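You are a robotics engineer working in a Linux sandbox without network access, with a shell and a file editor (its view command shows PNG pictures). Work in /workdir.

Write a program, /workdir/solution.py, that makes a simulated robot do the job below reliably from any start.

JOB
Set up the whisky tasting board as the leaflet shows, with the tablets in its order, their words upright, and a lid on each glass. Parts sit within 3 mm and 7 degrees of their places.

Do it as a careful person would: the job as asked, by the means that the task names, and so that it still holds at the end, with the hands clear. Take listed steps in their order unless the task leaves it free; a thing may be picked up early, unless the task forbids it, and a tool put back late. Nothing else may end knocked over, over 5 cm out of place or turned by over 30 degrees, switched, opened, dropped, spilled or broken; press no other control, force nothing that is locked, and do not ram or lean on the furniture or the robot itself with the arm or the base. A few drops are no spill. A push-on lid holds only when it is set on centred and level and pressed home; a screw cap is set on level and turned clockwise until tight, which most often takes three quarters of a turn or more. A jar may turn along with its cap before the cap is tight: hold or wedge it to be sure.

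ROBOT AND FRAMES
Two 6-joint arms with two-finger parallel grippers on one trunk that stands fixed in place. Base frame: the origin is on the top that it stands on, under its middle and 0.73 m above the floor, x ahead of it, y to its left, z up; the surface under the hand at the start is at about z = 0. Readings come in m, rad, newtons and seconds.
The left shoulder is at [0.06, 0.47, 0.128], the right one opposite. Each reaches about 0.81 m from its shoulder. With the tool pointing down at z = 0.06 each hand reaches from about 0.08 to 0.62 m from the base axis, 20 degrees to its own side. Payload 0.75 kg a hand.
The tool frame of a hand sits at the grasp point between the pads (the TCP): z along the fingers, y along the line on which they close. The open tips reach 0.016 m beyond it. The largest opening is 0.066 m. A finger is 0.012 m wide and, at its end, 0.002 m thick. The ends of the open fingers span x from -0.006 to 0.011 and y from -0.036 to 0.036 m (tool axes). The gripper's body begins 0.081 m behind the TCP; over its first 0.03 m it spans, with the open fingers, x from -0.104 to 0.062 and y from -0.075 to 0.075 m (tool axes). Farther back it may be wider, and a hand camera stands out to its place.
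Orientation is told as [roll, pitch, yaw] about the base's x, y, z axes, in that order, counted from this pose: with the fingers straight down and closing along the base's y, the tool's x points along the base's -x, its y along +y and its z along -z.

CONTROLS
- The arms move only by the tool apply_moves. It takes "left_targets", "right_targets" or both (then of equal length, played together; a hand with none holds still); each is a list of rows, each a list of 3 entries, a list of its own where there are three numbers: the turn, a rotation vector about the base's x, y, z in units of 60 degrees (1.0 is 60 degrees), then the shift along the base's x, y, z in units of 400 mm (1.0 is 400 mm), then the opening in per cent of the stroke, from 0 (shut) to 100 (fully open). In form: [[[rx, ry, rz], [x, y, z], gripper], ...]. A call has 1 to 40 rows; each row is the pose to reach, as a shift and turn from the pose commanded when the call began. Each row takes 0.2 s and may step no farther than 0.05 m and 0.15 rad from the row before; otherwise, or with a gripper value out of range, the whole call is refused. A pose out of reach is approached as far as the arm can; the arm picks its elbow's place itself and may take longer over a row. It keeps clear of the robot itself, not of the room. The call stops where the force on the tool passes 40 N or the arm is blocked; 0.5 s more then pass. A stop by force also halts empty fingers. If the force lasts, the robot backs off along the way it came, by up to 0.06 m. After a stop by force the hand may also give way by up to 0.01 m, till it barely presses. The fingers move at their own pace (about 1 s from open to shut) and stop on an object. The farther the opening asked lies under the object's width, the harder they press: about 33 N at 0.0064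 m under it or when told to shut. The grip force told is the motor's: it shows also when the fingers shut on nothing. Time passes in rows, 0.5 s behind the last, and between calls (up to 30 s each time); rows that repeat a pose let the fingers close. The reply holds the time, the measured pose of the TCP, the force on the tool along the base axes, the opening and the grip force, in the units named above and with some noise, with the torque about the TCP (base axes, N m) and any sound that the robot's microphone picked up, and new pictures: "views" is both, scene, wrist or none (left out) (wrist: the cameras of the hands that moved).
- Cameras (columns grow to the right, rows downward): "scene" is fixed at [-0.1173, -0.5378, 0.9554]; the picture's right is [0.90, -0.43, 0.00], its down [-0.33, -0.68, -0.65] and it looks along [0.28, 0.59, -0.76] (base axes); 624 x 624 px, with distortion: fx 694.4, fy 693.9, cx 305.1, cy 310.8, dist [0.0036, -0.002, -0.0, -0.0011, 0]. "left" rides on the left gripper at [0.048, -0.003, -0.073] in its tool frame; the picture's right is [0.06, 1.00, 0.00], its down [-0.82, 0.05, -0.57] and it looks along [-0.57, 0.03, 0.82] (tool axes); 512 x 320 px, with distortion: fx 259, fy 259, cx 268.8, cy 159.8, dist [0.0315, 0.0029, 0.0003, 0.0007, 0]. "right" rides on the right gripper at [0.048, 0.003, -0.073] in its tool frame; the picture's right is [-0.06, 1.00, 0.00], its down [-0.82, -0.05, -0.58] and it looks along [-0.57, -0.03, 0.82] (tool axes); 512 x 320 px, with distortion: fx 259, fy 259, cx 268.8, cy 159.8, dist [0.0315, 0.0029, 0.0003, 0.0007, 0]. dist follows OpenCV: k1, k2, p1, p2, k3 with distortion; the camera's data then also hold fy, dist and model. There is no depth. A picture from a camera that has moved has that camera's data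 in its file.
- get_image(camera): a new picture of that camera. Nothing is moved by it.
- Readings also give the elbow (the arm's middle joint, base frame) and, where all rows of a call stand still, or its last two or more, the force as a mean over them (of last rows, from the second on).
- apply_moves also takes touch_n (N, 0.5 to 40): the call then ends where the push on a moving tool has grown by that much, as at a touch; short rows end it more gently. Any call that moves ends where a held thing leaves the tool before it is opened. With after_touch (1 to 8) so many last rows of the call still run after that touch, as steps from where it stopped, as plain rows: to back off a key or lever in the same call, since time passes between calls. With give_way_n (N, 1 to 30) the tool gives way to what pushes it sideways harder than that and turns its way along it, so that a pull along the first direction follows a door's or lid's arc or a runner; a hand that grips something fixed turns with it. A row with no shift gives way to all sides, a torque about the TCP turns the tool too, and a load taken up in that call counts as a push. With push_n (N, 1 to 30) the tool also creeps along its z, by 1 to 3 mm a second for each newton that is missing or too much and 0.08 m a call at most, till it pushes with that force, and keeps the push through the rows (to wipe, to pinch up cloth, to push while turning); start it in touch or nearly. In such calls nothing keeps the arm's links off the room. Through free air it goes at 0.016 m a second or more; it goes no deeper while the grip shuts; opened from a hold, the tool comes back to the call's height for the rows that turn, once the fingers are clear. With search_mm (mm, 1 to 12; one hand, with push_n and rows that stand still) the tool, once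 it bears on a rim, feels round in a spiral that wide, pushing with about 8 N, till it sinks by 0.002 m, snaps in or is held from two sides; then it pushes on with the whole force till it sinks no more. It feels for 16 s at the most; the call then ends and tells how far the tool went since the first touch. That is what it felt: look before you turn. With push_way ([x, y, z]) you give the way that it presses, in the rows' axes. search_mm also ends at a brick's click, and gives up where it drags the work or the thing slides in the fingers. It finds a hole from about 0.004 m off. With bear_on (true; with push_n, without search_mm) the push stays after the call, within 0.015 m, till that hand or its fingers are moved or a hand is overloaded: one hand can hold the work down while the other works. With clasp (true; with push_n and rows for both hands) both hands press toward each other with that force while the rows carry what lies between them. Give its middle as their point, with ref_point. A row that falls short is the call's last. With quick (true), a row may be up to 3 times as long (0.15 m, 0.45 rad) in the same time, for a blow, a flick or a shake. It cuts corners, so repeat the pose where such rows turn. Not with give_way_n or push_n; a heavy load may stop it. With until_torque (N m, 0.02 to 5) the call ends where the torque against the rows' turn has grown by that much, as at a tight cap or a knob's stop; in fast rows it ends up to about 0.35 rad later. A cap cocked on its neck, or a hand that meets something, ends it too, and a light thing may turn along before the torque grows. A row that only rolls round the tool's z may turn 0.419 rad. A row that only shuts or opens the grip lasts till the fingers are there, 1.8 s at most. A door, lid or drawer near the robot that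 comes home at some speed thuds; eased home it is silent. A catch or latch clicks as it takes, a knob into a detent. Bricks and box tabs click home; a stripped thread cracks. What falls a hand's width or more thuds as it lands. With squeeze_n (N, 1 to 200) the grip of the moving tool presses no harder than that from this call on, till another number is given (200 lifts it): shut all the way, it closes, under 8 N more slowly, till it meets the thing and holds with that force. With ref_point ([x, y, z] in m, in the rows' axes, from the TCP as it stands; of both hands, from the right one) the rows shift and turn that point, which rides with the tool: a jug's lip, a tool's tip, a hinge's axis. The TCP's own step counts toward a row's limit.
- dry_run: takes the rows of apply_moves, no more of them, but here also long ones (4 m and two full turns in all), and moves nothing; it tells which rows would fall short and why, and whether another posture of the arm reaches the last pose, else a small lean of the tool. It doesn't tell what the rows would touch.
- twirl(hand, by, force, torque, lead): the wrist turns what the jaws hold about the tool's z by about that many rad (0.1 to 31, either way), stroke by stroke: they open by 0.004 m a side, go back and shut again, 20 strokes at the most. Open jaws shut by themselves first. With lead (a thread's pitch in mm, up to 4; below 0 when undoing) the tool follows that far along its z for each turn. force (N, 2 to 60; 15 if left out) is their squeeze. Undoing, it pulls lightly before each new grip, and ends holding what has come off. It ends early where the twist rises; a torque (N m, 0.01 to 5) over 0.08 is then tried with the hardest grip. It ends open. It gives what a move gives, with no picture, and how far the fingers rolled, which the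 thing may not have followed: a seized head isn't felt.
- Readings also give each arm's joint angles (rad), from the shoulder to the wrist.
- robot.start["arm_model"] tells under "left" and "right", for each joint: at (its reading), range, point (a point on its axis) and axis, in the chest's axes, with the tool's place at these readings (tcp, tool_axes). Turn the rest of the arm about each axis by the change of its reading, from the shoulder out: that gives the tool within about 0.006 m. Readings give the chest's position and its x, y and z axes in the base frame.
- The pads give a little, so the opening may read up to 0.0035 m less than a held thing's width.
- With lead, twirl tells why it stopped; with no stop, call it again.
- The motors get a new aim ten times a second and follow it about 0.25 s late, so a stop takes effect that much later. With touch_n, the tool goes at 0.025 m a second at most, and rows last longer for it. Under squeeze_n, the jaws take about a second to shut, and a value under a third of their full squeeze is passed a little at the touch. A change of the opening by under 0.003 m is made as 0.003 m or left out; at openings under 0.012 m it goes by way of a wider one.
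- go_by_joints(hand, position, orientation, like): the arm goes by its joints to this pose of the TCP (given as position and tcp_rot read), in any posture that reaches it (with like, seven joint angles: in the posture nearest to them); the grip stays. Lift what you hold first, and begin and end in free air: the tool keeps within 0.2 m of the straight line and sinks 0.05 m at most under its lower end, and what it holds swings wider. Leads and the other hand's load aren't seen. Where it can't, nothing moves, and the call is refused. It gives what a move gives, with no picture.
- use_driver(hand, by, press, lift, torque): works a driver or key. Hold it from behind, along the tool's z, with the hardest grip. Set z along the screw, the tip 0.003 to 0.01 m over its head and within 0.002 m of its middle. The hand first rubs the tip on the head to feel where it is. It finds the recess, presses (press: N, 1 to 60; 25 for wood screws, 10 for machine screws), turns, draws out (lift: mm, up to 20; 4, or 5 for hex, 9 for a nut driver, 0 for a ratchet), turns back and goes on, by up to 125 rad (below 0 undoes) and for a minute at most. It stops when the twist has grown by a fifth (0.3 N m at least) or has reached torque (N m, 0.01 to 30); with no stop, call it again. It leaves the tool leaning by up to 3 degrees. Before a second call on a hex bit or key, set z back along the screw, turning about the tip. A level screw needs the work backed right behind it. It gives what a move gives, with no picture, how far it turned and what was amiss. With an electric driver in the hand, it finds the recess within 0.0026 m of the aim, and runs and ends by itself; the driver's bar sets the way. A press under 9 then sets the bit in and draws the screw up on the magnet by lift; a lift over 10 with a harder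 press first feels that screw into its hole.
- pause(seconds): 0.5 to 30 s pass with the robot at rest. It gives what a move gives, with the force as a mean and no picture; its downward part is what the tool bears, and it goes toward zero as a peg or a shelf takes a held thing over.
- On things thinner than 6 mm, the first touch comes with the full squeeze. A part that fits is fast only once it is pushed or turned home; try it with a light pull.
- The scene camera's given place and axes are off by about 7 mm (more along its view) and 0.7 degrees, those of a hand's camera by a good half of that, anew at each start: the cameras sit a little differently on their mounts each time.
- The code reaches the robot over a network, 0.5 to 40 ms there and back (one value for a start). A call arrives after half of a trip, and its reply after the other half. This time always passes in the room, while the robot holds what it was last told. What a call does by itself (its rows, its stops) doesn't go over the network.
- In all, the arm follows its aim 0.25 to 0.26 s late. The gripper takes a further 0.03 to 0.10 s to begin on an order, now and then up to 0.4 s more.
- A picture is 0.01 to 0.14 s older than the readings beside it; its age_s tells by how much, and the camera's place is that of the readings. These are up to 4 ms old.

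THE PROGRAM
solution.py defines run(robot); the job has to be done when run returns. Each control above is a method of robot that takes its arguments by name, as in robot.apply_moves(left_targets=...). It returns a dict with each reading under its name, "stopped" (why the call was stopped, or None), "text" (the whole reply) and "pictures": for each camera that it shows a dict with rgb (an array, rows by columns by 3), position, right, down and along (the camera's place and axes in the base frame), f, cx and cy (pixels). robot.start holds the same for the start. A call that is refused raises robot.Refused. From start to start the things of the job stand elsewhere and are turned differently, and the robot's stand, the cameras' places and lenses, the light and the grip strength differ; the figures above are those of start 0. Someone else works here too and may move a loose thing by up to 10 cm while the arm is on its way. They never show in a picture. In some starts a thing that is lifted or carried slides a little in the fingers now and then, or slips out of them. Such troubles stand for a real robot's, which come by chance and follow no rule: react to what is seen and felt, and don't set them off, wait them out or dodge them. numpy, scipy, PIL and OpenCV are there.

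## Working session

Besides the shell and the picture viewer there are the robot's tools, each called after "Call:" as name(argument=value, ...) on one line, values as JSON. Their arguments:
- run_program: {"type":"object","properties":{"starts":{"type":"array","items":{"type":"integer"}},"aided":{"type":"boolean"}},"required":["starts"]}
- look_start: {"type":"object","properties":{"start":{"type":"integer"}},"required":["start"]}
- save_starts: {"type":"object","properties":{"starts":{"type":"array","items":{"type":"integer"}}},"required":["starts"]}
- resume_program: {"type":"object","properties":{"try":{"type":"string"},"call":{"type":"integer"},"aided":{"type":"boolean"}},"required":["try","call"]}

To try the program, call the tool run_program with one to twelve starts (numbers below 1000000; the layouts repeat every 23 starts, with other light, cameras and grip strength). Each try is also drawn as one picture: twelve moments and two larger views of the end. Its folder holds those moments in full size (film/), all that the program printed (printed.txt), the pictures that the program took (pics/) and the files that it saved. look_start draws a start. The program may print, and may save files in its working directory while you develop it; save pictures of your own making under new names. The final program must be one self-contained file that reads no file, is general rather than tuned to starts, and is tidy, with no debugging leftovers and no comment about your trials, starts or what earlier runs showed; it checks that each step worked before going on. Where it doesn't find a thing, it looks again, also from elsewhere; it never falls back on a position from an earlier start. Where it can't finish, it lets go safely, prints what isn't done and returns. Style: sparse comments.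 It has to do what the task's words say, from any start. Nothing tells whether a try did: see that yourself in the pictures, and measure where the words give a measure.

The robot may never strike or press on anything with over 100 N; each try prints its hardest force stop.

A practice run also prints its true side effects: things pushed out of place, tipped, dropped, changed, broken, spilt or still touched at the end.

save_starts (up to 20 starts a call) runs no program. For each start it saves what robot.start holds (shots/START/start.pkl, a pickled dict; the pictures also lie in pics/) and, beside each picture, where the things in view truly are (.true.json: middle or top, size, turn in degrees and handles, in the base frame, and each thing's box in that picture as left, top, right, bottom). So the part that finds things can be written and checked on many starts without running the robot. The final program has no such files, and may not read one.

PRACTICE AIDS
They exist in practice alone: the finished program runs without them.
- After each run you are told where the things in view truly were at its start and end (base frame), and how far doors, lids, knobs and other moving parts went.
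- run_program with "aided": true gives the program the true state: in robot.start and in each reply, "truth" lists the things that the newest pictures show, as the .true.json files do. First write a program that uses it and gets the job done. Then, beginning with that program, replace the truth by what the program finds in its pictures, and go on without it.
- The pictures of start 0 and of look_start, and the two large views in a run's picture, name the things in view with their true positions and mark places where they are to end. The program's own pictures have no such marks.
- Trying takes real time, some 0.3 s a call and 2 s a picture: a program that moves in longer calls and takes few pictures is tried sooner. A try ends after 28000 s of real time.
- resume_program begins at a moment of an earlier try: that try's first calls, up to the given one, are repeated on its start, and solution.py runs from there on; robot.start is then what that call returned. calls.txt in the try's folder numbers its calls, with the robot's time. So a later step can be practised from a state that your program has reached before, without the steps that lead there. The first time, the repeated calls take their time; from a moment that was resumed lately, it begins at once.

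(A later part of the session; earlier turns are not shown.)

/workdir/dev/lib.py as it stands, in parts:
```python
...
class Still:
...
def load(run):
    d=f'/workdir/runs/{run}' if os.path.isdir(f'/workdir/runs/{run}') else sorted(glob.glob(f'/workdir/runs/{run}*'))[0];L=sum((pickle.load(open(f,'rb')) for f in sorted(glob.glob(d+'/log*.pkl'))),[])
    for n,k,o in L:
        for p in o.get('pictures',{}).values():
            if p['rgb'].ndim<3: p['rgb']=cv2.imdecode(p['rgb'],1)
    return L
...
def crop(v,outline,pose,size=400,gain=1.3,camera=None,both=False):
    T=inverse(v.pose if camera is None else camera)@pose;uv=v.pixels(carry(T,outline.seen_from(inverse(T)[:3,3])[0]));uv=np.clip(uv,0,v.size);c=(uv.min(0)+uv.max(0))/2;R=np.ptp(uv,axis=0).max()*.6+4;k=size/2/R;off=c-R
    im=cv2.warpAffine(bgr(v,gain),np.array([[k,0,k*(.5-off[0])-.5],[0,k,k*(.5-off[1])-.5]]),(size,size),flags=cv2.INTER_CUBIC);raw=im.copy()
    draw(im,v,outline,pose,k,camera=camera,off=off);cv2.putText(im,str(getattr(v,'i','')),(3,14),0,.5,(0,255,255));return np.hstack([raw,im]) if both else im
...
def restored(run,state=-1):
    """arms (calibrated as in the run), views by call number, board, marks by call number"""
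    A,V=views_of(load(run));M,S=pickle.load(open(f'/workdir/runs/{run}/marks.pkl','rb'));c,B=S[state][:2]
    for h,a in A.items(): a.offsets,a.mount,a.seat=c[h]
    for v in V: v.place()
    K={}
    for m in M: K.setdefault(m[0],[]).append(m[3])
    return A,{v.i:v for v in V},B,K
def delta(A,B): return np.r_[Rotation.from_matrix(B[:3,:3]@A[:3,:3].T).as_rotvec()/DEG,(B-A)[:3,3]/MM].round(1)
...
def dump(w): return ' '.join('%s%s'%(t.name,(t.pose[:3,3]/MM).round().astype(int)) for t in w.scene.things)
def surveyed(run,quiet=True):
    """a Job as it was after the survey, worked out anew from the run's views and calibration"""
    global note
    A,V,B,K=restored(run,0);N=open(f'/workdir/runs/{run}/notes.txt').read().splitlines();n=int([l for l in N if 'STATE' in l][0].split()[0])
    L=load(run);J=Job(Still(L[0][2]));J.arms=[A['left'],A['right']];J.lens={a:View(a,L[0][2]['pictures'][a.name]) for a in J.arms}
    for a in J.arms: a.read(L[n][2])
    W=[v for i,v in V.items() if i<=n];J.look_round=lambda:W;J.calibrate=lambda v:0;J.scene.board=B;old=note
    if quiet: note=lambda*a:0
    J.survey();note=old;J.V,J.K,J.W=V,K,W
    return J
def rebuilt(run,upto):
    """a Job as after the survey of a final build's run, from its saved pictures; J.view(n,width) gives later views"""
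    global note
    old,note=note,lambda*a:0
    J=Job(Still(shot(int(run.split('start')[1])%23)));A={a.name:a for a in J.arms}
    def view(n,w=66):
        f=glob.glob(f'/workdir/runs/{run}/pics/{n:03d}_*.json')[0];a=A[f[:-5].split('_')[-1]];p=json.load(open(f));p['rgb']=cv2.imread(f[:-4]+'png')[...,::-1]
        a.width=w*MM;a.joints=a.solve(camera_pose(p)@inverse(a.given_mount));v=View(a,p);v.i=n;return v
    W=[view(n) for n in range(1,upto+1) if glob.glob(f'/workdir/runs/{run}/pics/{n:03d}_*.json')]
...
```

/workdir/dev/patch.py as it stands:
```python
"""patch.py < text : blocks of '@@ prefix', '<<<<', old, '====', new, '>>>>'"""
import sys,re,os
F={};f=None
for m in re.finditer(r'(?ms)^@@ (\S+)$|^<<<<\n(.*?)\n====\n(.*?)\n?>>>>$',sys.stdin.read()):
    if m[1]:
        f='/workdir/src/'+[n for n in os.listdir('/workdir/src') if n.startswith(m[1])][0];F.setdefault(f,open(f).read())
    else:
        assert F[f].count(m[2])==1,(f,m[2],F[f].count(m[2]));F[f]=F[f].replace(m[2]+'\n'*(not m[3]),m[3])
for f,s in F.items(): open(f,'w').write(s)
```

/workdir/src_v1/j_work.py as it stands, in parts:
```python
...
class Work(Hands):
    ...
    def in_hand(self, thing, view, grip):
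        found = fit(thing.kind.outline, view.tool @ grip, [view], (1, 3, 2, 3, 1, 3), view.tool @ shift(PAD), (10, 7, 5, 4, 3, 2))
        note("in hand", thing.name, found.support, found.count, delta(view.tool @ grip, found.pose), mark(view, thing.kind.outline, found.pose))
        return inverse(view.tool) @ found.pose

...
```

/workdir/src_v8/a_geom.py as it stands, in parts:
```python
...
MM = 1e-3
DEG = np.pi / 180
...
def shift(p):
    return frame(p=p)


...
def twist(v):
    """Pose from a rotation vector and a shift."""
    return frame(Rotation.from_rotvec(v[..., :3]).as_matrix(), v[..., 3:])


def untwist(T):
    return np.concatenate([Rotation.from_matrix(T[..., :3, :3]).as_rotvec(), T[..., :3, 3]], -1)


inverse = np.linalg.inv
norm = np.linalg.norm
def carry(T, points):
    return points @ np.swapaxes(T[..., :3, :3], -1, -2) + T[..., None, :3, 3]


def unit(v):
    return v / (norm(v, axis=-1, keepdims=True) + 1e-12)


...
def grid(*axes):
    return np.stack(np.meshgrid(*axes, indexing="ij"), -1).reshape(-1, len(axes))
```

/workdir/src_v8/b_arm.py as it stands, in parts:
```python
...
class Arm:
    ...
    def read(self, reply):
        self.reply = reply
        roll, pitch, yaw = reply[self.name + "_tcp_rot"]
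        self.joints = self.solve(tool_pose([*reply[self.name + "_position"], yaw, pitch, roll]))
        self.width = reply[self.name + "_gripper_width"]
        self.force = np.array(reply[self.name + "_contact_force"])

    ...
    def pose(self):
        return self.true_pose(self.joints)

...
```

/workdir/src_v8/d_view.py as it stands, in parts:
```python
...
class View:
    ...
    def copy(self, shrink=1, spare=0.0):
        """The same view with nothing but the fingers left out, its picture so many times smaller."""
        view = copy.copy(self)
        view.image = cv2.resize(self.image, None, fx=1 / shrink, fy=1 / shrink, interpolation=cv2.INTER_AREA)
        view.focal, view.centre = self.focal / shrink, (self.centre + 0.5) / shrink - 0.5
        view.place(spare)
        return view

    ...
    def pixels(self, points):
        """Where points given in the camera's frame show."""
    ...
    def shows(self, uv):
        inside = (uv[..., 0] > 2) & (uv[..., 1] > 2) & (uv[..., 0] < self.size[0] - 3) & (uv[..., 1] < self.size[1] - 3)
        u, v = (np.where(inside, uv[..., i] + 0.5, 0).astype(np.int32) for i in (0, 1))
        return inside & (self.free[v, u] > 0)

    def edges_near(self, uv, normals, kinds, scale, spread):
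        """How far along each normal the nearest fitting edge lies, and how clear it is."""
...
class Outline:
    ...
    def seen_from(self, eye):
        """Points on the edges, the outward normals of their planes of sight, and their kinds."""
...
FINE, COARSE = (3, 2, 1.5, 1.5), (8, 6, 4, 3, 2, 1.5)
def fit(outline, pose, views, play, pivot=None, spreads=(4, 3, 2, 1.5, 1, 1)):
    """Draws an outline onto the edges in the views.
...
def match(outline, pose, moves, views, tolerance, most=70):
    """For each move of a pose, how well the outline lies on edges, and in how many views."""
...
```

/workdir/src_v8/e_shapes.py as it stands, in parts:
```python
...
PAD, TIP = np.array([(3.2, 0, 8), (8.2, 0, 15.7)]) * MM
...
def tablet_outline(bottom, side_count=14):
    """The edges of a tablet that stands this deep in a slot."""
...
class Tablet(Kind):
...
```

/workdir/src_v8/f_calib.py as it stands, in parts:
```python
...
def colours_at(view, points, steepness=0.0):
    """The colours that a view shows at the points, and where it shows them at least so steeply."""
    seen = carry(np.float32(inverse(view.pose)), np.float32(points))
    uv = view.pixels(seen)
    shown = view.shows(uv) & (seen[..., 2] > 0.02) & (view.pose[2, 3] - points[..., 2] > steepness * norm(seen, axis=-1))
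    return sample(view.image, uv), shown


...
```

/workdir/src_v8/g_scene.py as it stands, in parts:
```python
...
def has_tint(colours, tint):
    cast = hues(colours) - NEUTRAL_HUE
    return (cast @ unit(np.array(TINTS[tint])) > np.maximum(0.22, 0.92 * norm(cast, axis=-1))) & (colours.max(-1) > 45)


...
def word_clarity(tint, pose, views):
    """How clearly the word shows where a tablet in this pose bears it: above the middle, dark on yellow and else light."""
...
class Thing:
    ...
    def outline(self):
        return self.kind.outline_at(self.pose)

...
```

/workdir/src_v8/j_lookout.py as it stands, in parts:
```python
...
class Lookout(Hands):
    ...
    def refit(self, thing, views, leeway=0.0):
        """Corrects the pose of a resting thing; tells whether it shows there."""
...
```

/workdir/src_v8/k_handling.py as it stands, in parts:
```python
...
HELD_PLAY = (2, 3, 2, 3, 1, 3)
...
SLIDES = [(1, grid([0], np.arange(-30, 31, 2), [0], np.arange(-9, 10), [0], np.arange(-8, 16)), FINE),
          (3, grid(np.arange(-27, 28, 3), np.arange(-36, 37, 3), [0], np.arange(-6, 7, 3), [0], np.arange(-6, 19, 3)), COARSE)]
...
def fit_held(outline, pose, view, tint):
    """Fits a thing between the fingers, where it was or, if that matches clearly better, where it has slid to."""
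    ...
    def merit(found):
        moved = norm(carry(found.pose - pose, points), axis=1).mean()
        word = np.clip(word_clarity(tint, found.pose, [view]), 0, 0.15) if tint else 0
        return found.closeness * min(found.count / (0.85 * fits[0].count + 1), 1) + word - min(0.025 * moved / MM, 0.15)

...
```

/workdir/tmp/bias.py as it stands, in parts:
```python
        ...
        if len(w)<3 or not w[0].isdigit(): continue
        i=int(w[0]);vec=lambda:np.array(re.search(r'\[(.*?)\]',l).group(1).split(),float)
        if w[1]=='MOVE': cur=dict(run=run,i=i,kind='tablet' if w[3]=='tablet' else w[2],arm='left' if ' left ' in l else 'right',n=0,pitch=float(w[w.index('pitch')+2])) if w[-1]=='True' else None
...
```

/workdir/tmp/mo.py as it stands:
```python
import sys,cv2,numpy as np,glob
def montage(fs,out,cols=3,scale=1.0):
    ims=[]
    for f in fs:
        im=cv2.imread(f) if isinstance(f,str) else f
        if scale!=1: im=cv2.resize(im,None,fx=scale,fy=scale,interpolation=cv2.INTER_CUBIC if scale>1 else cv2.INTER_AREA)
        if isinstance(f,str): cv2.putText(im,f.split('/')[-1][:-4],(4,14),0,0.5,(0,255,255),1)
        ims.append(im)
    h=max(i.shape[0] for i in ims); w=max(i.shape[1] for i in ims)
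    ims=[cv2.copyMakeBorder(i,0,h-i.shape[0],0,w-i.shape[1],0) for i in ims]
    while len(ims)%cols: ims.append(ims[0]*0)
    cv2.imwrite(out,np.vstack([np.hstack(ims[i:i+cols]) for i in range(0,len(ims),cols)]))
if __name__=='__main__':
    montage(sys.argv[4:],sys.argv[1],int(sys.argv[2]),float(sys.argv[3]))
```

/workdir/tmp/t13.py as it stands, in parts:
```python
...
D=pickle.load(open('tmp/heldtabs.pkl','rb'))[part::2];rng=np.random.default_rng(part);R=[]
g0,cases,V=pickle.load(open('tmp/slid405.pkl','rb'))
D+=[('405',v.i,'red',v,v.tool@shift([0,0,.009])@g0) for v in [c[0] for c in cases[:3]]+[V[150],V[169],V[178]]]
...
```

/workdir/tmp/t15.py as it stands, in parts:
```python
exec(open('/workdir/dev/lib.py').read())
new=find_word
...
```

View /workdir/tmp/a.png

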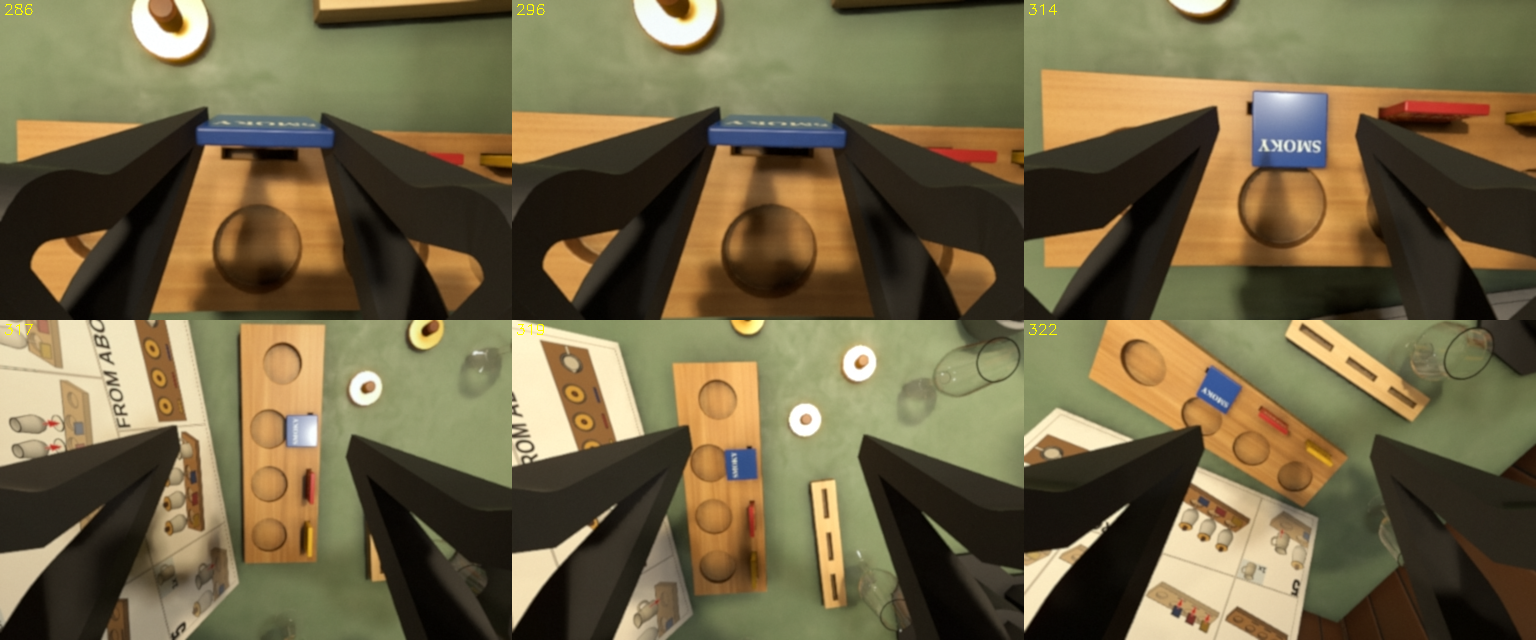

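```bash
cd /workdir && cat > tmp/t16.py <<'E'
exec(open('/workdir/dev/lib.py').read())
J=rebuilt('033_start412',99);t=[t for t in J.scene.things if t.tint=='blue'][0];origin=t.pose
J.refit(t,[J.view(175,54)]);v=J.view(182,54);J.refit(t,[v],.14);g0=inverse(v.tool)@t.pose
V={n:J.view(n,43.1) for n in (185,187,198,213,221,233,237,255,261,284,286,296)};V[182]=v;V[175]=J.view(175,54)
for a in J.arms: a.robot=a.reply=None
pickle.dump((g0,V,origin,J.scene.board,J.scene.goal(J.scene.places[2])),open('tmp/edge412.pkl','wb'))
E
python3 tmp/t16.py
cat > tmp/t17.py <<'E'
exec(open('/workdir/dev/lib.py').read())
g0,V,origin,B,goal=pickle.load(open('tmp/edge412.pkl','rb'));ims=[]
print(untwist(g0)/np.repeat([DEG,MM],3))
for o,tint in ((Tablet.side_outline,None),(Tablet.in_hand,'blue')):
    g=g0;ims.append(crop(V[182],o,V[182].tool@g0,500,1.6)[130:370])
    for n in (185,187,198,213,221,233,237,255,261,284,286,296):
        v=V[n];f=fit_held(o,v.tool@g,v,tint);print(n,delta(v.tool@g0,f.pose),delta(goal,f.pose));g=inverse(v.tool)@f.pose
        if n in (185,187,198,261,296): ims.append(crop(v.copy(spare=.003),o,f.pose,500,1.6)[130:370])
montage(ims,'tmp/a.png',3)
E
python3 tmp/t17.py
```

```text
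refit blue tablet [0.69, 0.72] 36 [ 0.   0.  -0.2  0.   0.4  0.5] 
refit blue tablet [0.68, 0.68] 54 [-0.   0.1  1.2 -0.1  0.1  0.2] 
[-115.01  117.57  -20.31   -7.32    0.36   36.85]
  slid? 0.60 64 0.71 65 [-1.5  1.6  0.4 -0.1 -0.3 -0.8]
185 [-1.4  2.4  0.5 -0.2 -0.7 -2.1] [  -1.1    2.4    6.1 -106.5  217.7   26.8]
  slid? 0.66 63 0.94 64 [ 1.5 -1.3 -0.4  0.1  0.2  0.2]
187 [-0.1  0.1  0.2  0.2 -0.2  0.4] [  2.8  12.8   0.8 -14.4   1.8  34.5]
  slid? 0.89 64 0.91 64 [-0.1 -0.1 -0.   0.1  0.   0.6]
198 [ 0.4  0.2  0.1  0.2 -0.2 -0.2] [  2.2  12.    0.3 -13.1   0.7  22.6]
  slid? 0.95 62 0.95 62 [ 0.   0.  -0.  -0.   0.  -0.1]
213 [ 0.3  0.2  0.1  0.2 -0.2  0.3] [  2.9  12.2   0.6 -15.3  -0.1  30.9]
  slid? 0.94 64 0.95 63 [ 0.  0. -0. -0. -0. -0.]
221 [ 0.6  0.1  0.1  0.2 -0.1  0.6] [  3.2  11.7   0.4 -14.5   1.3  25.4]
  slid? 0.96 63 0.97 63 [ 0.  -0.  -0.   0.  -0.   0.1]
233 [ 0.   0.1  0.2  0.2 -0.5  0.6] [  3.2  13.1   0.5 -15.4   2.4  31.1]
  slid? 0.95 63 0.95 63 [ 0.  0. -0. -0. -0. -0.]
237 [-0.3  0.2  0.3  0.2 -0.6  0.7] [  2.5  12.6   0.2 -13.8   1.5  27.7]
  slid? 0.95 63 0.95 63 [0. 0. 0. 0. 0. 0.]
255 [-0.4  0.1  0.2  0.2 -0.5  0.3] [  2.9  13.1   0.  -15.8   3.2  34.4]
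  slid? 0.94 63 0.94 63 [ 0.   0.   0.  -0.  -0.  -0.3]
261 [-0.4  0.2  0.2  0.2 -0.6  0.6] [  2.2  12.3   0.6 -14.8   1.2  29. ]
  slid? 0.96 64 0.96 63 [-0.2  0.   0.  -0.  -0.  -0. ]
284 [-0.5  0.2  0.2  0.2 -0.6  0.5] [  2.6  12.4   0.6 -15.8  -0.2  36.5]
  slid? 0.96 63 0.95 63 [ 0.  -0.1  0.   0.1 -0.   0.3]
286 [-0.6  0.1  0.2  0.2 -0.6  0.3] [  2.2  12.9   0.4 -16.    1.9  47. ]
  slid? 0.94 63 0.94 63 [-0.1  0.  -0.  -0.  -0.  -0.2]
296 [-0.5  0.2  0.2  0.2 -0.5  0.5] [  1.7  11.9   0.5 -13.7   1.9  35.3]
  slid? 0.66 97 0.86 113 [ -0.3 -12.3   0.   15.1   0.6  -0.7]
185 [ -0.1 -12.1  -0.2  15.3   0.5  -1.3] [ -0.5 -12.1   5.4 -91.  218.9  27.6]
  slid? 0.81 114 0.81 115 [-0.  0.  0. -0. -0.  0.]
187 [ -1.3 -12.   -0.3  14.6  -0.6  -4.1] [ 1.5  0.7  0.4  0.   1.4 30. ]
  slid? 0.79 113 0.81 112 [ 0.1  0.  -0.   0.   0.  -0.2]
198 [ -1.5 -12.   -0.3  14.8  -0.8  -3.8] [ 0.4 -0.2 -0.1  1.5  0.1 19. ]
  slid? 0.80 117 0.80 117 [0. 0. 0. 0. 0. 0.]
213 [ -1.3 -12.   -0.4  14.7  -0.9  -5.5] [ 1.4 -0.   0.2 -0.8 -0.8 25.1]
  slid? 0.81 119 0.81 119 [0. 0. 0. 0. 0. 0.]
221 [ -1.3 -12.1  -0.4  14.8  -1.2  -6.6] [ 1.3 -0.4 -0.   0.   0.3 18.2]
  slid? 0.90 128 0.87 119 [-0.4  0.1  0.   0.1  0.2  2.7]
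233 [ -1.7 -12.1  -0.2  14.6  -1.6  -7.9] [ 1.4  0.9  0.2 -1.1  1.3 22.7]
  slid? 0.82 128 0.82 128 [0. 0. 0. 0. 0. 0.]
237 [ -1.5 -12.2  -0.2  14.7  -2.1 -10.1] [ 1.3  0.2 -0.1  0.7  0.1 16.9]
  slid? 0.73 36 0.91 36 [  1.    5.7   0.3 -16.    2.7  -8. ]
255 [ -0.6  -6.4  -0.   -1.5   0.6 -18.7] [  2.6   6.5  -0.1 -17.5   4.3  15.3]
  slid? 0.91 36 0.91 36 [-0.   0.  -0.  -0.   0.   0.1]
261 [ -0.6  -6.5   0.   -1.2   0.4 -18.9] [  2.1   5.6   0.6 -16.2   2.2   9.5]
  slid? 0.91 36 0.91 36 [ 0.   0.1  0.  -0.   0.   0. ]
284 [ -0.6  -6.6  -0.   -1.2   0.5 -18.8] [  2.4   5.7   0.5 -17.2   0.9  17.1]
  slid? 0.90 36 0.90 36 [0. 0. 0. 0. 0. 0.]
286 [ -0.6  -6.7   0.1  -1.3   0.5 -19.1] [  2.1   6.1   0.4 -17.5   3.   27.6]
  slid? 0.91 36 0.91 36 [0. 0. 0. 0. 0. 0.]
296 [ -0.7  -6.6   0.1  -1.    0.2 -19.2] [  1.5   5.1   0.5 -14.9   2.7  15.6]
```

View /workdir/tmp/a.png

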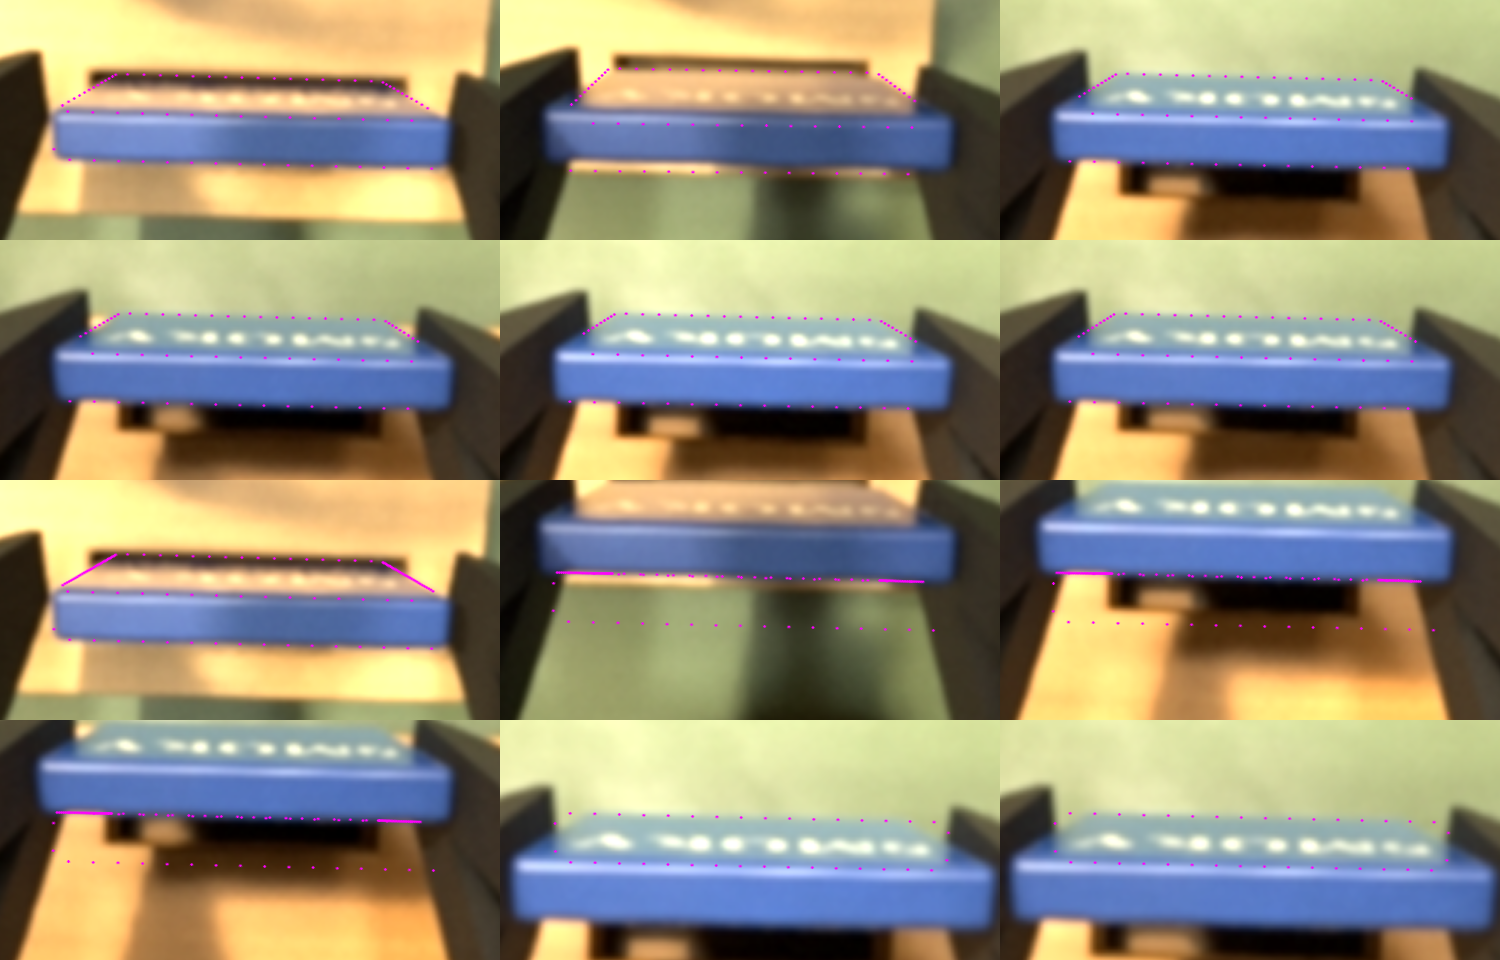

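```bash
cd /workdir && cat tmp/heldset.py; ls -d runs/*/marks.pkl | cut -d/ -f2 | cut -c1-3 | uniq -c | tr '\n' ' '; ls runs | cut -c1-3 | uniq -c | tr '\n' ' '; grep -n "def mark" -A8 dev/wrap.py; grep -h "in hand.*tablet\|in tool\|MOVE.*tablet\|DOWN\|PLACED.*tablet" runs/030_start5/notes.txt | head -16 | cut -c1-150; free -g | head -2; df -h /workdir | tail -1
```

```text
exec(open('/workdir/dev/lib.py').read())
out=[]
for run in sorted(os.path.basename(d) for r in('027','028','030','031') for d in glob.glob(f'runs/{r}*')):
    A,V,B,K=restored(run);seen=Counter()
    for l in open(f'runs/{run}/notes.txt').read().splitlines():
        w=l.split()
        if w[1:2]==['MOVE']: k=0
        if w[1:3]==['in','hand'] and w[4]=='tablet':
            k+=1
            if k>3: continue
            v=V[int(w[0])];v.o=None;v.maps={};v.arm.robot=v.arm.reply=None;v.image=v.image.astype(np.float16);v.free=None
            out.append((run,v.i,w[3],v,K[v.i][0]))
print(len(out));pickle.dump(out,open('tmp/heldtabs.pkl','wb'))
      2 011       4 012       3 013       6 014      10 015       1 016       4 017       3 018       5 019       8 020       4 021       6 022       5 023       6 024      10 025       4 027      11 028       4 029       5 030       4 031      10 010       2 011       4 012       3 013       6 014      10 015       1 016       4 017       3 018       5 019       8 020       4 021       6 022       5 023       6 024      10 025      12 026       4 027      11 028       4 029       5 030       4 031      12 032      12 033 26:def mark(view,outline,pose):
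27-    T=inverse(view.pose)@pose;uv=view.pixels(carry(T,outline.seen_from(inverse(T)[:3,3])[0]))
28-    _marks.append((len(_rec.log)-1 if _rec else 0,view.arm.name,uv[view.shows(uv)].astype(np.float32),pose));return ''
29-def dump(w):
30-    _states.append(({a.name:(a.offsets,a.mount,a.seat) for a in w.arms},w.scene.board));return ' '.join('%s%s'%(t.name,(t.pose[:3,3]/MM).round().astype(int)) for t in w.scene.things)
31-_run=run
32-def run(robot):
33-    global _rec
34-    _rec=_Rec(robot)
77 MOVE yellow tablet left 1.24 pitch 0.00 0.07 from [268.27 316.3    5.  ] to [421.71 347.7    9.  ] True
88 in tool [-0.   0.1 -0.1 -0.5  0.4 -0.6]
91 in hand yellow tablet 0.98 64 [ 0.7 -0.   0.2  0.3 -0.2 -0.6] 43.20 
113 MOVE yellow tablet left 19.83 pitch -10.00 0.76 from [398.25 338.65   9.94] to [467.77 452.76   6.  ] False
123 in tool [-0.   0.3  0.4 -1.1 -0.1 -0.8]
126 in hand yellow tablet 0.96 75 [ 0.6 10.7  0.3 -0.3  1.4 -4. ] 43.20 
128 in hand yellow tablet 0.99 76 [-0.1 -0.8 -0.1  0.  -0.   0.3] 43.20 
134 in hand yellow tablet 0.99 75 [ 0.1  0.1 -0.1 -0.1  0.   0.1] 43.20 
141 DOWN -1.37 2.04 [ 0.   0.2  0.2  0.5  0.2 -1.5] [-0.2  0.8  1. ]
144 MOVE yellow tablet left 9.78 pitch -40.00 49.93 from [467.6  453.16   4.77] to [351. 565.   0.] False
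155 in tool [ 0.5  0.2  0.3 -1.3 -0.5 -2.1]
158 in hand yellow tablet 0.97 74 [-0.7 -0.1  0.9  0.6  1.3 -0.1] 42.80 
160 in hand yellow tablet 0.90 73 [ 0.4 -0.2 -1.2 -0.3  0.2 -0.6] 42.80 
164 in hand yellow tablet 0.86 74 [ 0.   0.  -0.1 -0.1 -0.  -0. ] 42.80 
170 DOWN -0.36 3.06 [-0.   0.1  0.   0.6  0.1 -0.4] [-0.5 -2.2  2. ]
173 MOVE yellow tablet left 2.34 pitch 10.00 9.86 from [352.16 565.35   0.39] to [421.48 347.47   9.  ] True
               total        used        free      shared  buff/cache   available
Mem:               3           0           3           0           0           3
/dev/vda        252G  7.5G   74G  10% /
```

```bash
cd /workdir && cat > tmp/t18.py <<'E'
exec(open('/workdir/dev/lib.py').read())
import re
SP,DE=tablet_outline(0),tablet_outline(0,38)
def groups(pose,view):
    T=inverse(view.pose)@pose;eye=inverse(T)[:3,3];P,N,K=DE.seen_from(eye);seen,facing=carry(T,P),N@T[:3,:3].T;uv=view.pixels(seen);ok=view.shows(uv)
    out=np.zeros((6,3))
    if not ok.any(): return out
    n=unit(facing[ok,:2]);off,cl=view.edges_near(uv[ok],n,K[ok],view.focal[0]/seen[ok,2],1.5);c=np.minimum(2*cl,1)*np.exp(-off**2)
    x,y,z=(P[ok]/MM).T;side=abs(x)>21;end=side&((z>43)|(z<1))
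    g=np.select([end,side&(x>0),side,z<1,y*eye[1]>0],[5,0,1,2,3],4)
    for k in range(6): out[k]=(g==k).sum(),c[g==k].sum(),abs(n[g==k]@unit(T[:2,0])).sum()
    return out
def cands(outline,pose,view,tint):
    pivot = view.tool @ shift(PAD)
    points = outline.seen_from((inverse(pose) @ view.pose)[:3, 3])[0]
    fits = [fit(outline, pose, [view], HELD_PLAY, pivot, spreads) for spreads in ((1.5, 1.5, 1.5), FINE)]
    for shrink, steps, spreads in SLIDES:
        moves = pivot @ twist(steps * np.repeat([DEG, MM], 3)) @ inverse(pivot)
        total, sight = match(outline, pose, moves, [view.small[shrink]], 2)
        scores = total / (sight + 0.1 * shrink - 0.05)
        for _ in range(6 + 2 * shrink):
            pick = scores.argmax()
            scores[norm((steps - steps[pick]) * [0.5, 0.5, 0, 1, 0, 1], axis=1) < 2.5 + shrink / 2] = 0
            fits.append(fit(outline, moves[pick] @ pose, [view], HELD_PLAY, pivot, spreads))
    def top(T):
        c,ok=colours_at(view,carry(T,grid(range(-16,17,4),(-1.3,0,1.3),[44])[None]*MM),-1);return (ok&has_tint(c,tint)).mean()
    return dict(c=np.array([f.closeness for f in fits]),n=np.array([f.count for f in fits]),mv=np.array([norm(carry(f.pose-pose,points),axis=1).mean()/MM for f in fits]),
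        w=np.array([word_clarity(tint,f.pose,[view]) for f in fits]),T=np.array([f.pose for f in fits]),g=np.array([groups(f.pose,view) for f in fits]),
        t=np.array([top(f.pose) for f in fits]),f=np.array([unit((inverse(f.pose)@view.pose)[:3,3])[1] for f in fits]))
def cases(part):
    if part==0:
        g0,cs,V=pickle.load(open('tmp/slid405.pkl','rb'))
        for v in [c[0] for c in cs[:3]]+[V[150],V[169],V[178]]: yield '405',v,'red',v.tool@shift([0,0,.009])@g0,v.tool@g0
        g0,V,*_=pickle.load(open('tmp/edge412.pkl','rb'))
        for n in (185,187,198,233,286): yield '412',V[n],'blue',V[n].tool@g0,V[n].tool@g0
    for run in sorted(d.split('/')[1] for d in glob.glob('runs/*/marks.pkl') if d[5:8]>='017' and d[5:8]!='029')[part::2]:
        try: A,V,B,K=restored(run)
        except Exception as e: print(run,repr(e));continue
        seq=[]
        for l in open(f'runs/{run}/notes.txt').read().splitlines():
            w=l.split()
            if w[1:2]==['MOVE']: seq=[]
            if w[1:3]==['in','hand'] and w[4]=='tablet':
                v=V[int(w[0])];P=K[v.i][0];d=np.array(re.search(r'\[(.*?)\]',l)[1].split(),float)
                S=P.copy();S[:3,:3]=Rotation.from_rotvec(-d[:3]*DEG).as_matrix()@P[:3,:3];S[:3,3]-=d[3:]*MM
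                if (inverse(v.tool)@P)[2,2]<-.5: seq.append((run,v,w[3],P,S))
            if w[1:2]==['PLACED'] and 0<len(seq)<=4: yield from seq[:3];seq=[]
if __name__=='__main__':
    part=int(sys.argv[1]);rng=np.random.default_rng(part);R=[]
    for run,v,tint,P,S in cases(part):
        v=v.copy(spare=3*MM);v.small={k:v.copy(k,3*MM) for k in (1,3)};pv=v.tool@shift(PAD)
        for k in range(3):
            s=np.array([0,rng.normal()*7*k,0,rng.normal()*2.5*k,0,-rng.uniform(4,12)])
            start=pv@twist(s*np.repeat([DEG,MM],3))@inverse(pv)@P if k<2 else S
            R.append((run,v.i,tint,k,P,start,cands(SP,start,v,tint),cands(DE,start,v,tint)))
    pickle.dump(R,open(f'tmp/t18_{part}.pkl','wb'));print(len(R)//3)
E
export OMP_NUM_THREADS=1; (python3 tmp/t18.py 0 & python3 tmp/t18.py 1; wait) 2>&1 | tail -20
```

```text
Still running in the background as job /tmp/bash_jobs.1000/0b0e0f369c71 (pid 7786).
```

```bash
cd /workdir && cat /tmp/bash_jobs.1000/0b0e0f369c71/stdout; cat > tmp/t19.py <<'E'
exec(open('/workdir/dev/lib.py').read())
R=sum((pickle.load(open(f'tmp/t18_{p}.pkl','rb')) for p in (0,1)),[])
E_=np.array([[0,0,0],[0,0,.044]])
for r in R:
    for C in r[6:]:
        C['e']=norm(carry(C['T']-r[4],E_),axis=-1).max(-1)/MM;C['d']=abs((inverse(r[4])@C['T'])[:,:2,3]/MM)
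def ev(name,gen,merit,stop=.6,show=True):
    out=np.zeros((3,3),int);bad=[]
    for r in R:
        C=r[6+gen];m=merit(C);b=m[:10].argmax()
        if C['c'][b]<=stop: b=m.argmax()
        o=[C['e'][b]>3,C['d'][b].max()>1.5,C['d'][b].max()>3];out[r[3]]+=o
        if r[3]==2 and (o[0] or o[1]): bad.append('%s/%d:%.0f'%(r[0].replace('start',''),r[1],C['d'][b].max()))
    print(name.ljust(28),*out,*(bad[:12] if show else []))
cnt=lambda C:np.minimum(C['n']/(.85*C['n'][0]+1),1);pen=lambda C,r=.025,c=.15:np.minimum(r*C['mv'],c);word=lambda C,c=.15:np.clip(C['w'],0,c)
def wc(C,W,dirn=0):
    g=C['g'];W=np.tile(np.array(W,float),(len(g),1))
    if dirn: W[:,:2]*=np.clip(g[:,:2,2]/(g[:,:2,0]+1e-6)/dirn,0,1)
    return (g[...,1]*W).sum(1)/((g[...,0]*W).sum(1)+1e-6)
if __name__=='__main__':
  print(len(R)//3,np.percentile([r[6]['f'][0] for r in R if r[3]==2],[0,5,25,50,75,95,100]),np.percentile([abs(r[6]['f'][0]) for r in R if r[3]==2],[0,1,5,25,50,75,95,100]),np.percentile([r[6]['t'][0] for r in R if r[3]==2],[1,5,10,25,50]))
  for gen in (0,1):
    ev('plain',gen,lambda C:C['c']*cnt(C)-pen(C))
    ev('word',gen,lambda C:C['c']*cnt(C)-pen(C)+word(C))
    ev('word+top',gen,lambda C:C['c']*cnt(C)-pen(C)+word(C)+.15*C['t'])
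    ev('word+top.3',gen,lambda C:C['c']*cnt(C)-pen(C)+word(C)+.3*C['t'])
    ev('dirn+word',gen,lambda C:wc(C,[1,1,1,1,1,1],.5)*cnt(C)-pen(C)+word(C))
    ev('outer2+word',gen,lambda C:wc(C,[1,1,1,1,2,1])*cnt(C)-pen(C)+word(C))
    ev('outer2+word+top',gen,lambda C:wc(C,[1,1,1,1,2,1])*cnt(C)-pen(C)+word(C)+.15*C['t'])
    ev('facing+word',gen,lambda C:C['c']*cnt(C)-pen(C)+word(C)+np.minimum(abs(C['f']),.15))
    ev('facing+word+top',gen,lambda C:C['c']*cnt(C)-pen(C)+word(C)+np.minimum(abs(C['f']),.15)+.15*C['t'])
E
python3 tmp/t19.py
```

```text
019_start1 IndexError('list index out of range')
019_start3 IndexError('list index out of range')
019_start9 IndexError('list index out of range')
020_start6 IndexError('list index out of range')
291
019_start2 IndexError('list index out of range')
019_start4 IndexError('list index out of range')
020_start0 IndexError('list index out of range')
020_start7 IndexError('list index out of range')
309
600 [-0.68 -0.46 -0.25  0.34  0.38  0.47  0.57] [0.02 0.12 0.23 0.34 0.36 0.4  0.5  0.68] [0.   0.29 0.56 0.89 1.  ]
plain                        [49 27 14] [61 43 20] [5 1 1] 405/147:1 022_6/678:0 022_6/685:3 027_244/165:1 025_106/165:1
word                         [33 19  7] [49 35 11] [6 2 1] 405/147:1 022_6/678:0 022_6/685:3 027_225/90:2 027_244/165:1 025_106/165:1
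word+top                     [33 19  8] [50 37 11] [4 1 1] 022_6/678:0 022_6/685:3 027_244/165:1 025_106/165:1
word+top.3                   [36 20  6] [52 36 10] [6 1 1] 022_6/678:0 022_6/685:3 027_244/165:1 030_7/259:1 031_18/275:0 025_106/165:1
dirn+word                    [19  6  2] [30 17  7] [8 1 1] 405/147:1 022_6/678:0 022_6/685:3 027_244/165:1 031_18/91:1 022_4/162:0 024_6/125:0 025_106/165:1
outer2+word                  [22  9  2] [33 22  9] [7 1 1] 022_6/678:0 022_6/685:3 027_244/165:1 031_18/91:1 022_4/162:0 024_6/125:0 025_106/165:1
outer2+word+top              [20  7  3] [34 21  8] [7 1 1] 022_6/678:0 022_6/685:3 027_244/165:1 031_18/91:1 022_4/162:0 024_6/125:0 025_106/165:1
facing+word                  [33 19  7] [47 34  9] [6 2 1] 405/147:1 022_6/678:0 022_6/685:3 027_225/90:2 027_244/165:1 025_106/165:1
facing+word+top              [33 19  8] [47 35  8] [4 1 1] 022_6/678:0 022_6/685:3 027_244/165:1 025_106/165:1
plain                        [20  4  2] [36 22 17] [10  2  2] 405/147:1 412/185:15 022_6/155:0 022_6/678:0 022_6/685:3 024_7/127:1 027_244/165:0 031_18/91:1 022_4/162:0 024_6/125:0
word                         [11  5  2] [25 16 12] [9 2 2] 405/147:1 412/185:15 022_6/155:0 022_6/678:0 022_6/685:3 024_7/127:1 031_18/91:1 022_4/162:0 024_6/125:0
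word+top                     [13  5  2] [26 16 12] [8 1 1] 022_6/155:0 022_6/678:0 022_6/685:3 024_7/127:1 027_244/165:0 031_18/91:1 022_4/162:0 024_6/125:0
word+top.3                   [13  5  2] [27 16 11] [8 1 1] 022_6/155:0 022_6/678:0 022_6/685:3 024_7/127:1 027_244/165:0 031_18/91:1 022_4/162:0 024_6/125:0
dirn+word                    [12  5  2] [25 15 11] [8 1 1] 405/147:1 022_6/155:0 022_6/678:0 022_6/685:3 024_7/127:1 031_18/91:1 022_4/162:0 024_6/125:0
outer2+word                  [16  7  3] [29 19 14] [6 1 1] 022_6/155:0 022_6/678:0 022_6/685:3 024_7/127:1 031_18/91:1 022_4/162:0
outer2+word+top              [15  7  3] [28 18 13] [7 1 1] 022_6/155:0 022_6/678:0 022_6/685:3 024_7/127:1 027_244/165:0 031_18/91:1 022_4/162:0
facing+word                  [12  6  2] [25 15 11] [8 1 1] 405/147:1 022_6/155:0 022_6/678:0 022_6/685:3 024_7/127:1 031_18/91:1 022_4/162:0 024_6/125:0
facing+word+top              [13  6  2] [26 15 11] [7 1 1] 022_6/155:0 022_6/678:0 022_6/685:3 024_7/127:1 031_18/91:1 022_4/162:0 024_6/125:0
```

```bash
cd /workdir && cat > tmp/t20.py <<'E'
__name__='x';exec(open('/workdir/tmp/t19.py').read())
def mg(name,gen,merit):
    M=[]
    for r in R:
        if r[3]!=2 or r[0] in('405','022_start6'): continue
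        C=r[6+gen];m=merit(C);n=10 if C['c'][m[:10].argmax()]>.6 else 99;m=m[:n];d=C['d'].max(1)[:n]
        M.append([np.max(m[d>t],initial=0)-np.max(m[d<=t],initial=0) for t in (1.5,3)])
    M=np.sort(M,0)[::-1];print(gen,name.ljust(18),M[[0,1,2,5,15,60],0],M[[0,1,2,5,15,60],1])
for gen in (0,1):
    mg('plain',gen,lambda C:C['c']*cnt(C)-pen(C))
    mg('word',gen,lambda C:C['c']*cnt(C)-pen(C)+word(C))
    mg('word+top',gen,lambda C:C['c']*cnt(C)-pen(C)+word(C)+.15*C['t'])
    mg('dirn+word',gen,lambda C:wc(C,[1,1,1,1,1,1],.5)*cnt(C)-pen(C)+word(C))
    mg('dirn+word+top',gen,lambda C:wc(C,[1,1,1,1,1,1],.5)*cnt(C)-pen(C)+word(C)+.15*C['t'])
    mg('facing+word+top',gen,lambda C:C['c']*cnt(C)-pen(C)+word(C)+np.minimum(abs(C['f']),.15)+.15*C['t'])
E
python3 tmp/t20.py
```

```text
0 plain              [-0.01 -0.02 -0.03 -0.04 -0.07 -0.15] [-0.01 -0.04 -0.04 -0.07 -0.14 -0.23]
0 word               [ 0.   -0.02 -0.04 -0.05 -0.08 -0.15] [-0.05 -0.06 -0.06 -0.09 -0.14 -0.25]
0 word+top           [-0.01 -0.03 -0.04 -0.05 -0.08 -0.15] [-0.05 -0.06 -0.07 -0.1  -0.14 -0.25]
0 dirn+word          [-0.09 -0.1  -0.1  -0.12 -0.15 -0.22] [-0.14 -0.17 -0.17 -0.19 -0.23 -0.34]
0 dirn+word+top      [-0.1  -0.11 -0.11 -0.12 -0.15 -0.22] [-0.14 -0.17 -0.17 -0.19 -0.23 -0.33]
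0 facing+word+top    [-0.01 -0.03 -0.04 -0.05 -0.08 -0.15] [-0.05 -0.06 -0.07 -0.1  -0.14 -0.26]
1 plain              [ 0.07 -0.1  -0.1  -0.12 -0.15 -0.2 ] [ 0.07 -0.1  -0.12 -0.16 -0.21 -0.35]
1 word               [ 0.06 -0.1  -0.1  -0.12 -0.16 -0.21] [ 0.06 -0.1  -0.16 -0.17 -0.23 -0.44]
1 word+top           [-0.09 -0.1  -0.1  -0.12 -0.16 -0.21] [-0.09 -0.1  -0.16 -0.17 -0.25 -0.44]
1 dirn+word          [-0.08 -0.09 -0.11 -0.12 -0.15 -0.21] [-0.11 -0.12 -0.16 -0.17 -0.24 -0.44]
1 dirn+word+top      [-0.09 -0.1  -0.11 -0.12 -0.16 -0.21] [-0.12 -0.16 -0.16 -0.17 -0.25 -0.44]
1 facing+word+top    [-0.1  -0.1  -0.11 -0.13 -0.16 -0.21] [-0.1  -0.16 -0.17 -0.17 -0.25 -0.46]
```

```bash
cd /workdir && cp src_v7/e_shapes.py src/e_shapes.py && python3 dev/patch.py <<'E'
@@ k_
<<<<
def fit_held(outline, pose, view, tint):
====
def tablet_likeness(tint, pose, view):
    """How well a tablet's edges and word show in a pose. Its sides count as far as they run across its top edge."""
    T = inverse(view.pose) @ pose
    points, planes, kinds = Tablet.in_hand.seen_from(inverse(T)[:3, 3])
    seen, normals = carry(T, points), unit(planes @ T[:2, :3].T)
    uv = view.pixels(seen)
    offsets, clarity = view.edges_near(uv, normals, kinds, view.focal[0] / seen[:, 2], 1.5)
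    across = np.minimum(2 * abs(normals @ unit(T[:2, 0])), 1)
    weights = view.shows(uv) * np.where(abs(points[:, 0]) > 21 * MM, 2.7 * across, 1)
    closeness = weights @ (np.minimum(2 * clarity, 1) * np.exp(-offsets ** 2)) / max(weights.sum(), 1)
    return closeness + np.clip(word_clarity(tint, pose, [view]), 0, 0.15)


def fit_held(outline, pose, view, tint):
>>>>
<<<<
        word = np.clip(word_clarity(tint, found.pose, [view]), 0, 0.15) if tint else 0
        return found.closeness * min(found.count / (0.85 * fits[0].count + 1), 1) + word - min(0.025 * moved / MM, 0.15)
====
        likeness = tablet_likeness(tint, found.pose, view) if tint else found.closeness
        return likeness * min(found.count / (0.85 * fits[0].count + 1), 1) - min(0.025 * moved / MM, 0.15)
>>>>
E
python3 - <<'E'
s=open('/workdir/tmp/t18.py').read()
s=s[:s.index("if __name__")].replace("if (inverse(v.tool)@P)[2,2]<-.5: seq","seq").replace(" and d[5:8]!='029'","").replace("print(run,repr(e));","")+'''
note=lambda*a:0
part=int(sys.argv[1]);rng=np.random.default_rng(10+part);R=[]
for run,v,tint,P,S in cases(part):
    pv=v.tool@shift(PAD);above=(inverse(v.tool)@P)[2,2]<-.5
    for k in (int(rng.integers(2)),2):
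        s=np.array([0,rng.normal()*7*k,0,rng.normal()*2.5*k,0,-rng.uniform(4,12)])
        start=pv@twist(s*np.repeat([DEG,MM],3))@inverse(pv)@P if k<2 else S
        R.append((run,v.i,above,k,[(inverse(P)@fit_held(Tablet.in_hand,start,v,t).pose)[:3,3]/MM for t in (None,tint)]))
pickle.dump(R,open(f'tmp/t21_{part}.pkl','wb'))
'''
open('/workdir/tmp/t21.py','w').write(s)
E
cat > tmp/t22.py <<'E'
import pickle,numpy as np
R=sum((pickle.load(open(f'tmp/t21_{p}.pkl','rb')) for p in (0,1)),[])
for above in (1,0):
    for slid in (1,0):
        Q=[r for r in R if r[2]==above and (r[3]<2)==slid];d=abs(np.array([r[4] for r in Q]));h=d[...,:2].max(-1)
        print('above' if above else 'flat','slid' if slid else 'as run',len(Q),'old/new >1.5',(h>1.5).sum(0),'>3',(h>3).sum(0),'z>5',(d[...,2]>5).sum(0))
        if not slid: print([(r[0],r[1],*x.round(1).tolist()) for r,x in zip(Q,h) if x.max()>1.5])
E
export OMP_NUM_THREADS=1; (python3 tmp/t21.py 0 & python3 tmp/t21.py 1; wait) 2>&1 | tail; python3 tmp/t22.py
```

```text
Traceback (most recent call last):
  File "/workdir/tmp/t21.py", line 3, in <module>
    SP,DE=tablet_outline(0),tablet_outline(0,38)
                            ~~~~~~~~~~~~~~^^^^^^
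TypeError: tablet_outline() takes 1 positional argument but 2 were given
Traceback (most recent call last):
  File "/workdir/tmp/t21.py", line 3, in <module>
    SP,DE=tablet_outline(0),tablet_outline(0,38)
                            ~~~~~~~~~~~~~~^^^^^^
TypeError: tablet_outline() takes 1 positional argument but 2 were givenTraceback (most recent call last):
  File "/workdir/tmp/t22.py", line 2, in <module>
    R=sum((pickle.load(open(f'tmp/t21_{p}.pkl','rb')) for p in (0,1)),[])
  File "/workdir/tmp/t22.py", line 2, in <genexpr>
    R=sum((pickle.load(open(f'tmp/t21_{p}.pkl','rb')) for p in (0,1)),[])
                       ~~~~^^^^^^^^^^^^^^^^^^^^^^^^^
FileNotFoundError: [Errno 2] No such file or directory: 'tmp/t21_0.pkl'
```

```bash
cd /workdir && sed -i '/^SP,DE=/d' tmp/t21.py; export OMP_NUM_THREADS=1; (python3 tmp/t21.py 0 & python3 tmp/t21.py 1; wait) 2>&1 | tail; python3 tmp/t22.py
```

```text
above slid 630 old/new >1.5 [36 11] >3 [17  6] z>5 [29 12]
above as run 630 old/new >1.5 [1 1] >3 [1 1] z>5 [3 3]
[('022_start6', 685, 3.0, 3.0)]Traceback (most recent call last):
  File "/workdir/tmp/t22.py", line 5, in <module>
    Q=[r for r in R if r[2]==above and (r[3]<2)==slid];d=abs(np.array([r[4] for r in Q]));h=d[...,:2].max(-1)
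                                                                                            ~~~~~~~~~~~~~^^^^
    return umr_maximum(a, axis, None, out, keepdims, initial, where)
ValueError: zero-size array to reduction operation maximum which has no identity
```

```bash
cd /workdir && python3 - <<'E'
s=open('tmp/t21.py').read().replace("['PLACED']","['DOWN']").replace("    for k in (int(rng.integers(2)),2):","    for k in (0,1,2)*(not above):").replace(">='017'",">='029'").replace("t21_","t23_")
open('tmp/t23.py','w').write(s)
open('tmp/t24.py','w').write(open('tmp/t22.py').read().replace("t21_","t23_").replace("above in (1,0)","above in (0,)"))
E
export OMP_NUM_THREADS=1; (python3 tmp/t23.py 0 & python3 tmp/t23.py 1; wait) 2>&1 | tail; python3 tmp/t24.py
sed -i 's/((Tablet.side_outline,None),(Tablet.in_hand,.blue.))/[(Tablet.in_hand,"blue")]/' tmp/t17.py; python3 tmp/t17.py | grep -v slid | cut -c1-42
```

```text
flat slid 54 old/new >1.5 [4 5] >3 [0 2] z>5 [0 0]
flat as run 27 old/new >1.5 [0 0] >3 [0 0] z>5 [0 0]
[]
[-115.01  117.57  -20.31   -7.32    0.36  
185 [-1.4  2.4  0.5 -0.2 -0.7 -2.1] [  -1.
187 [ 0.1  0.1  0.2  0.2 -0.2  0.6] [  2.9
198 [ 0.5  0.2  0.1  0.1 -0.2 -0.7] [  2.3
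213 [ 0.5  0.1  0.1  0.2 -0.1  0.5] [  3.2
221 [ 0.5  0.1  0.1  0.3 -0.1  0.8] [  3.1
233 [-0.   0.1  0.3  0.2 -0.5  0.5] [  3.1
237 [-0.3  0.2  0.3  0.2 -0.6  0.7] [  2.4
255 [-0.3  0.1  0.2  0.2 -0.5  0.6] [  2.9
261 [-0.5  0.2  0.2  0.2 -0.6  0.6] [  2.2
284 [-0.3  0.1  0.2  0.2 -0.5  0.6] [  2.8
286 [-0.5  0.1  0.2  0.2 -0.6  0.3] [  2.3
296 [-0.4  0.2  0.2  0.2 -0.5  0.6] [  1.8
```

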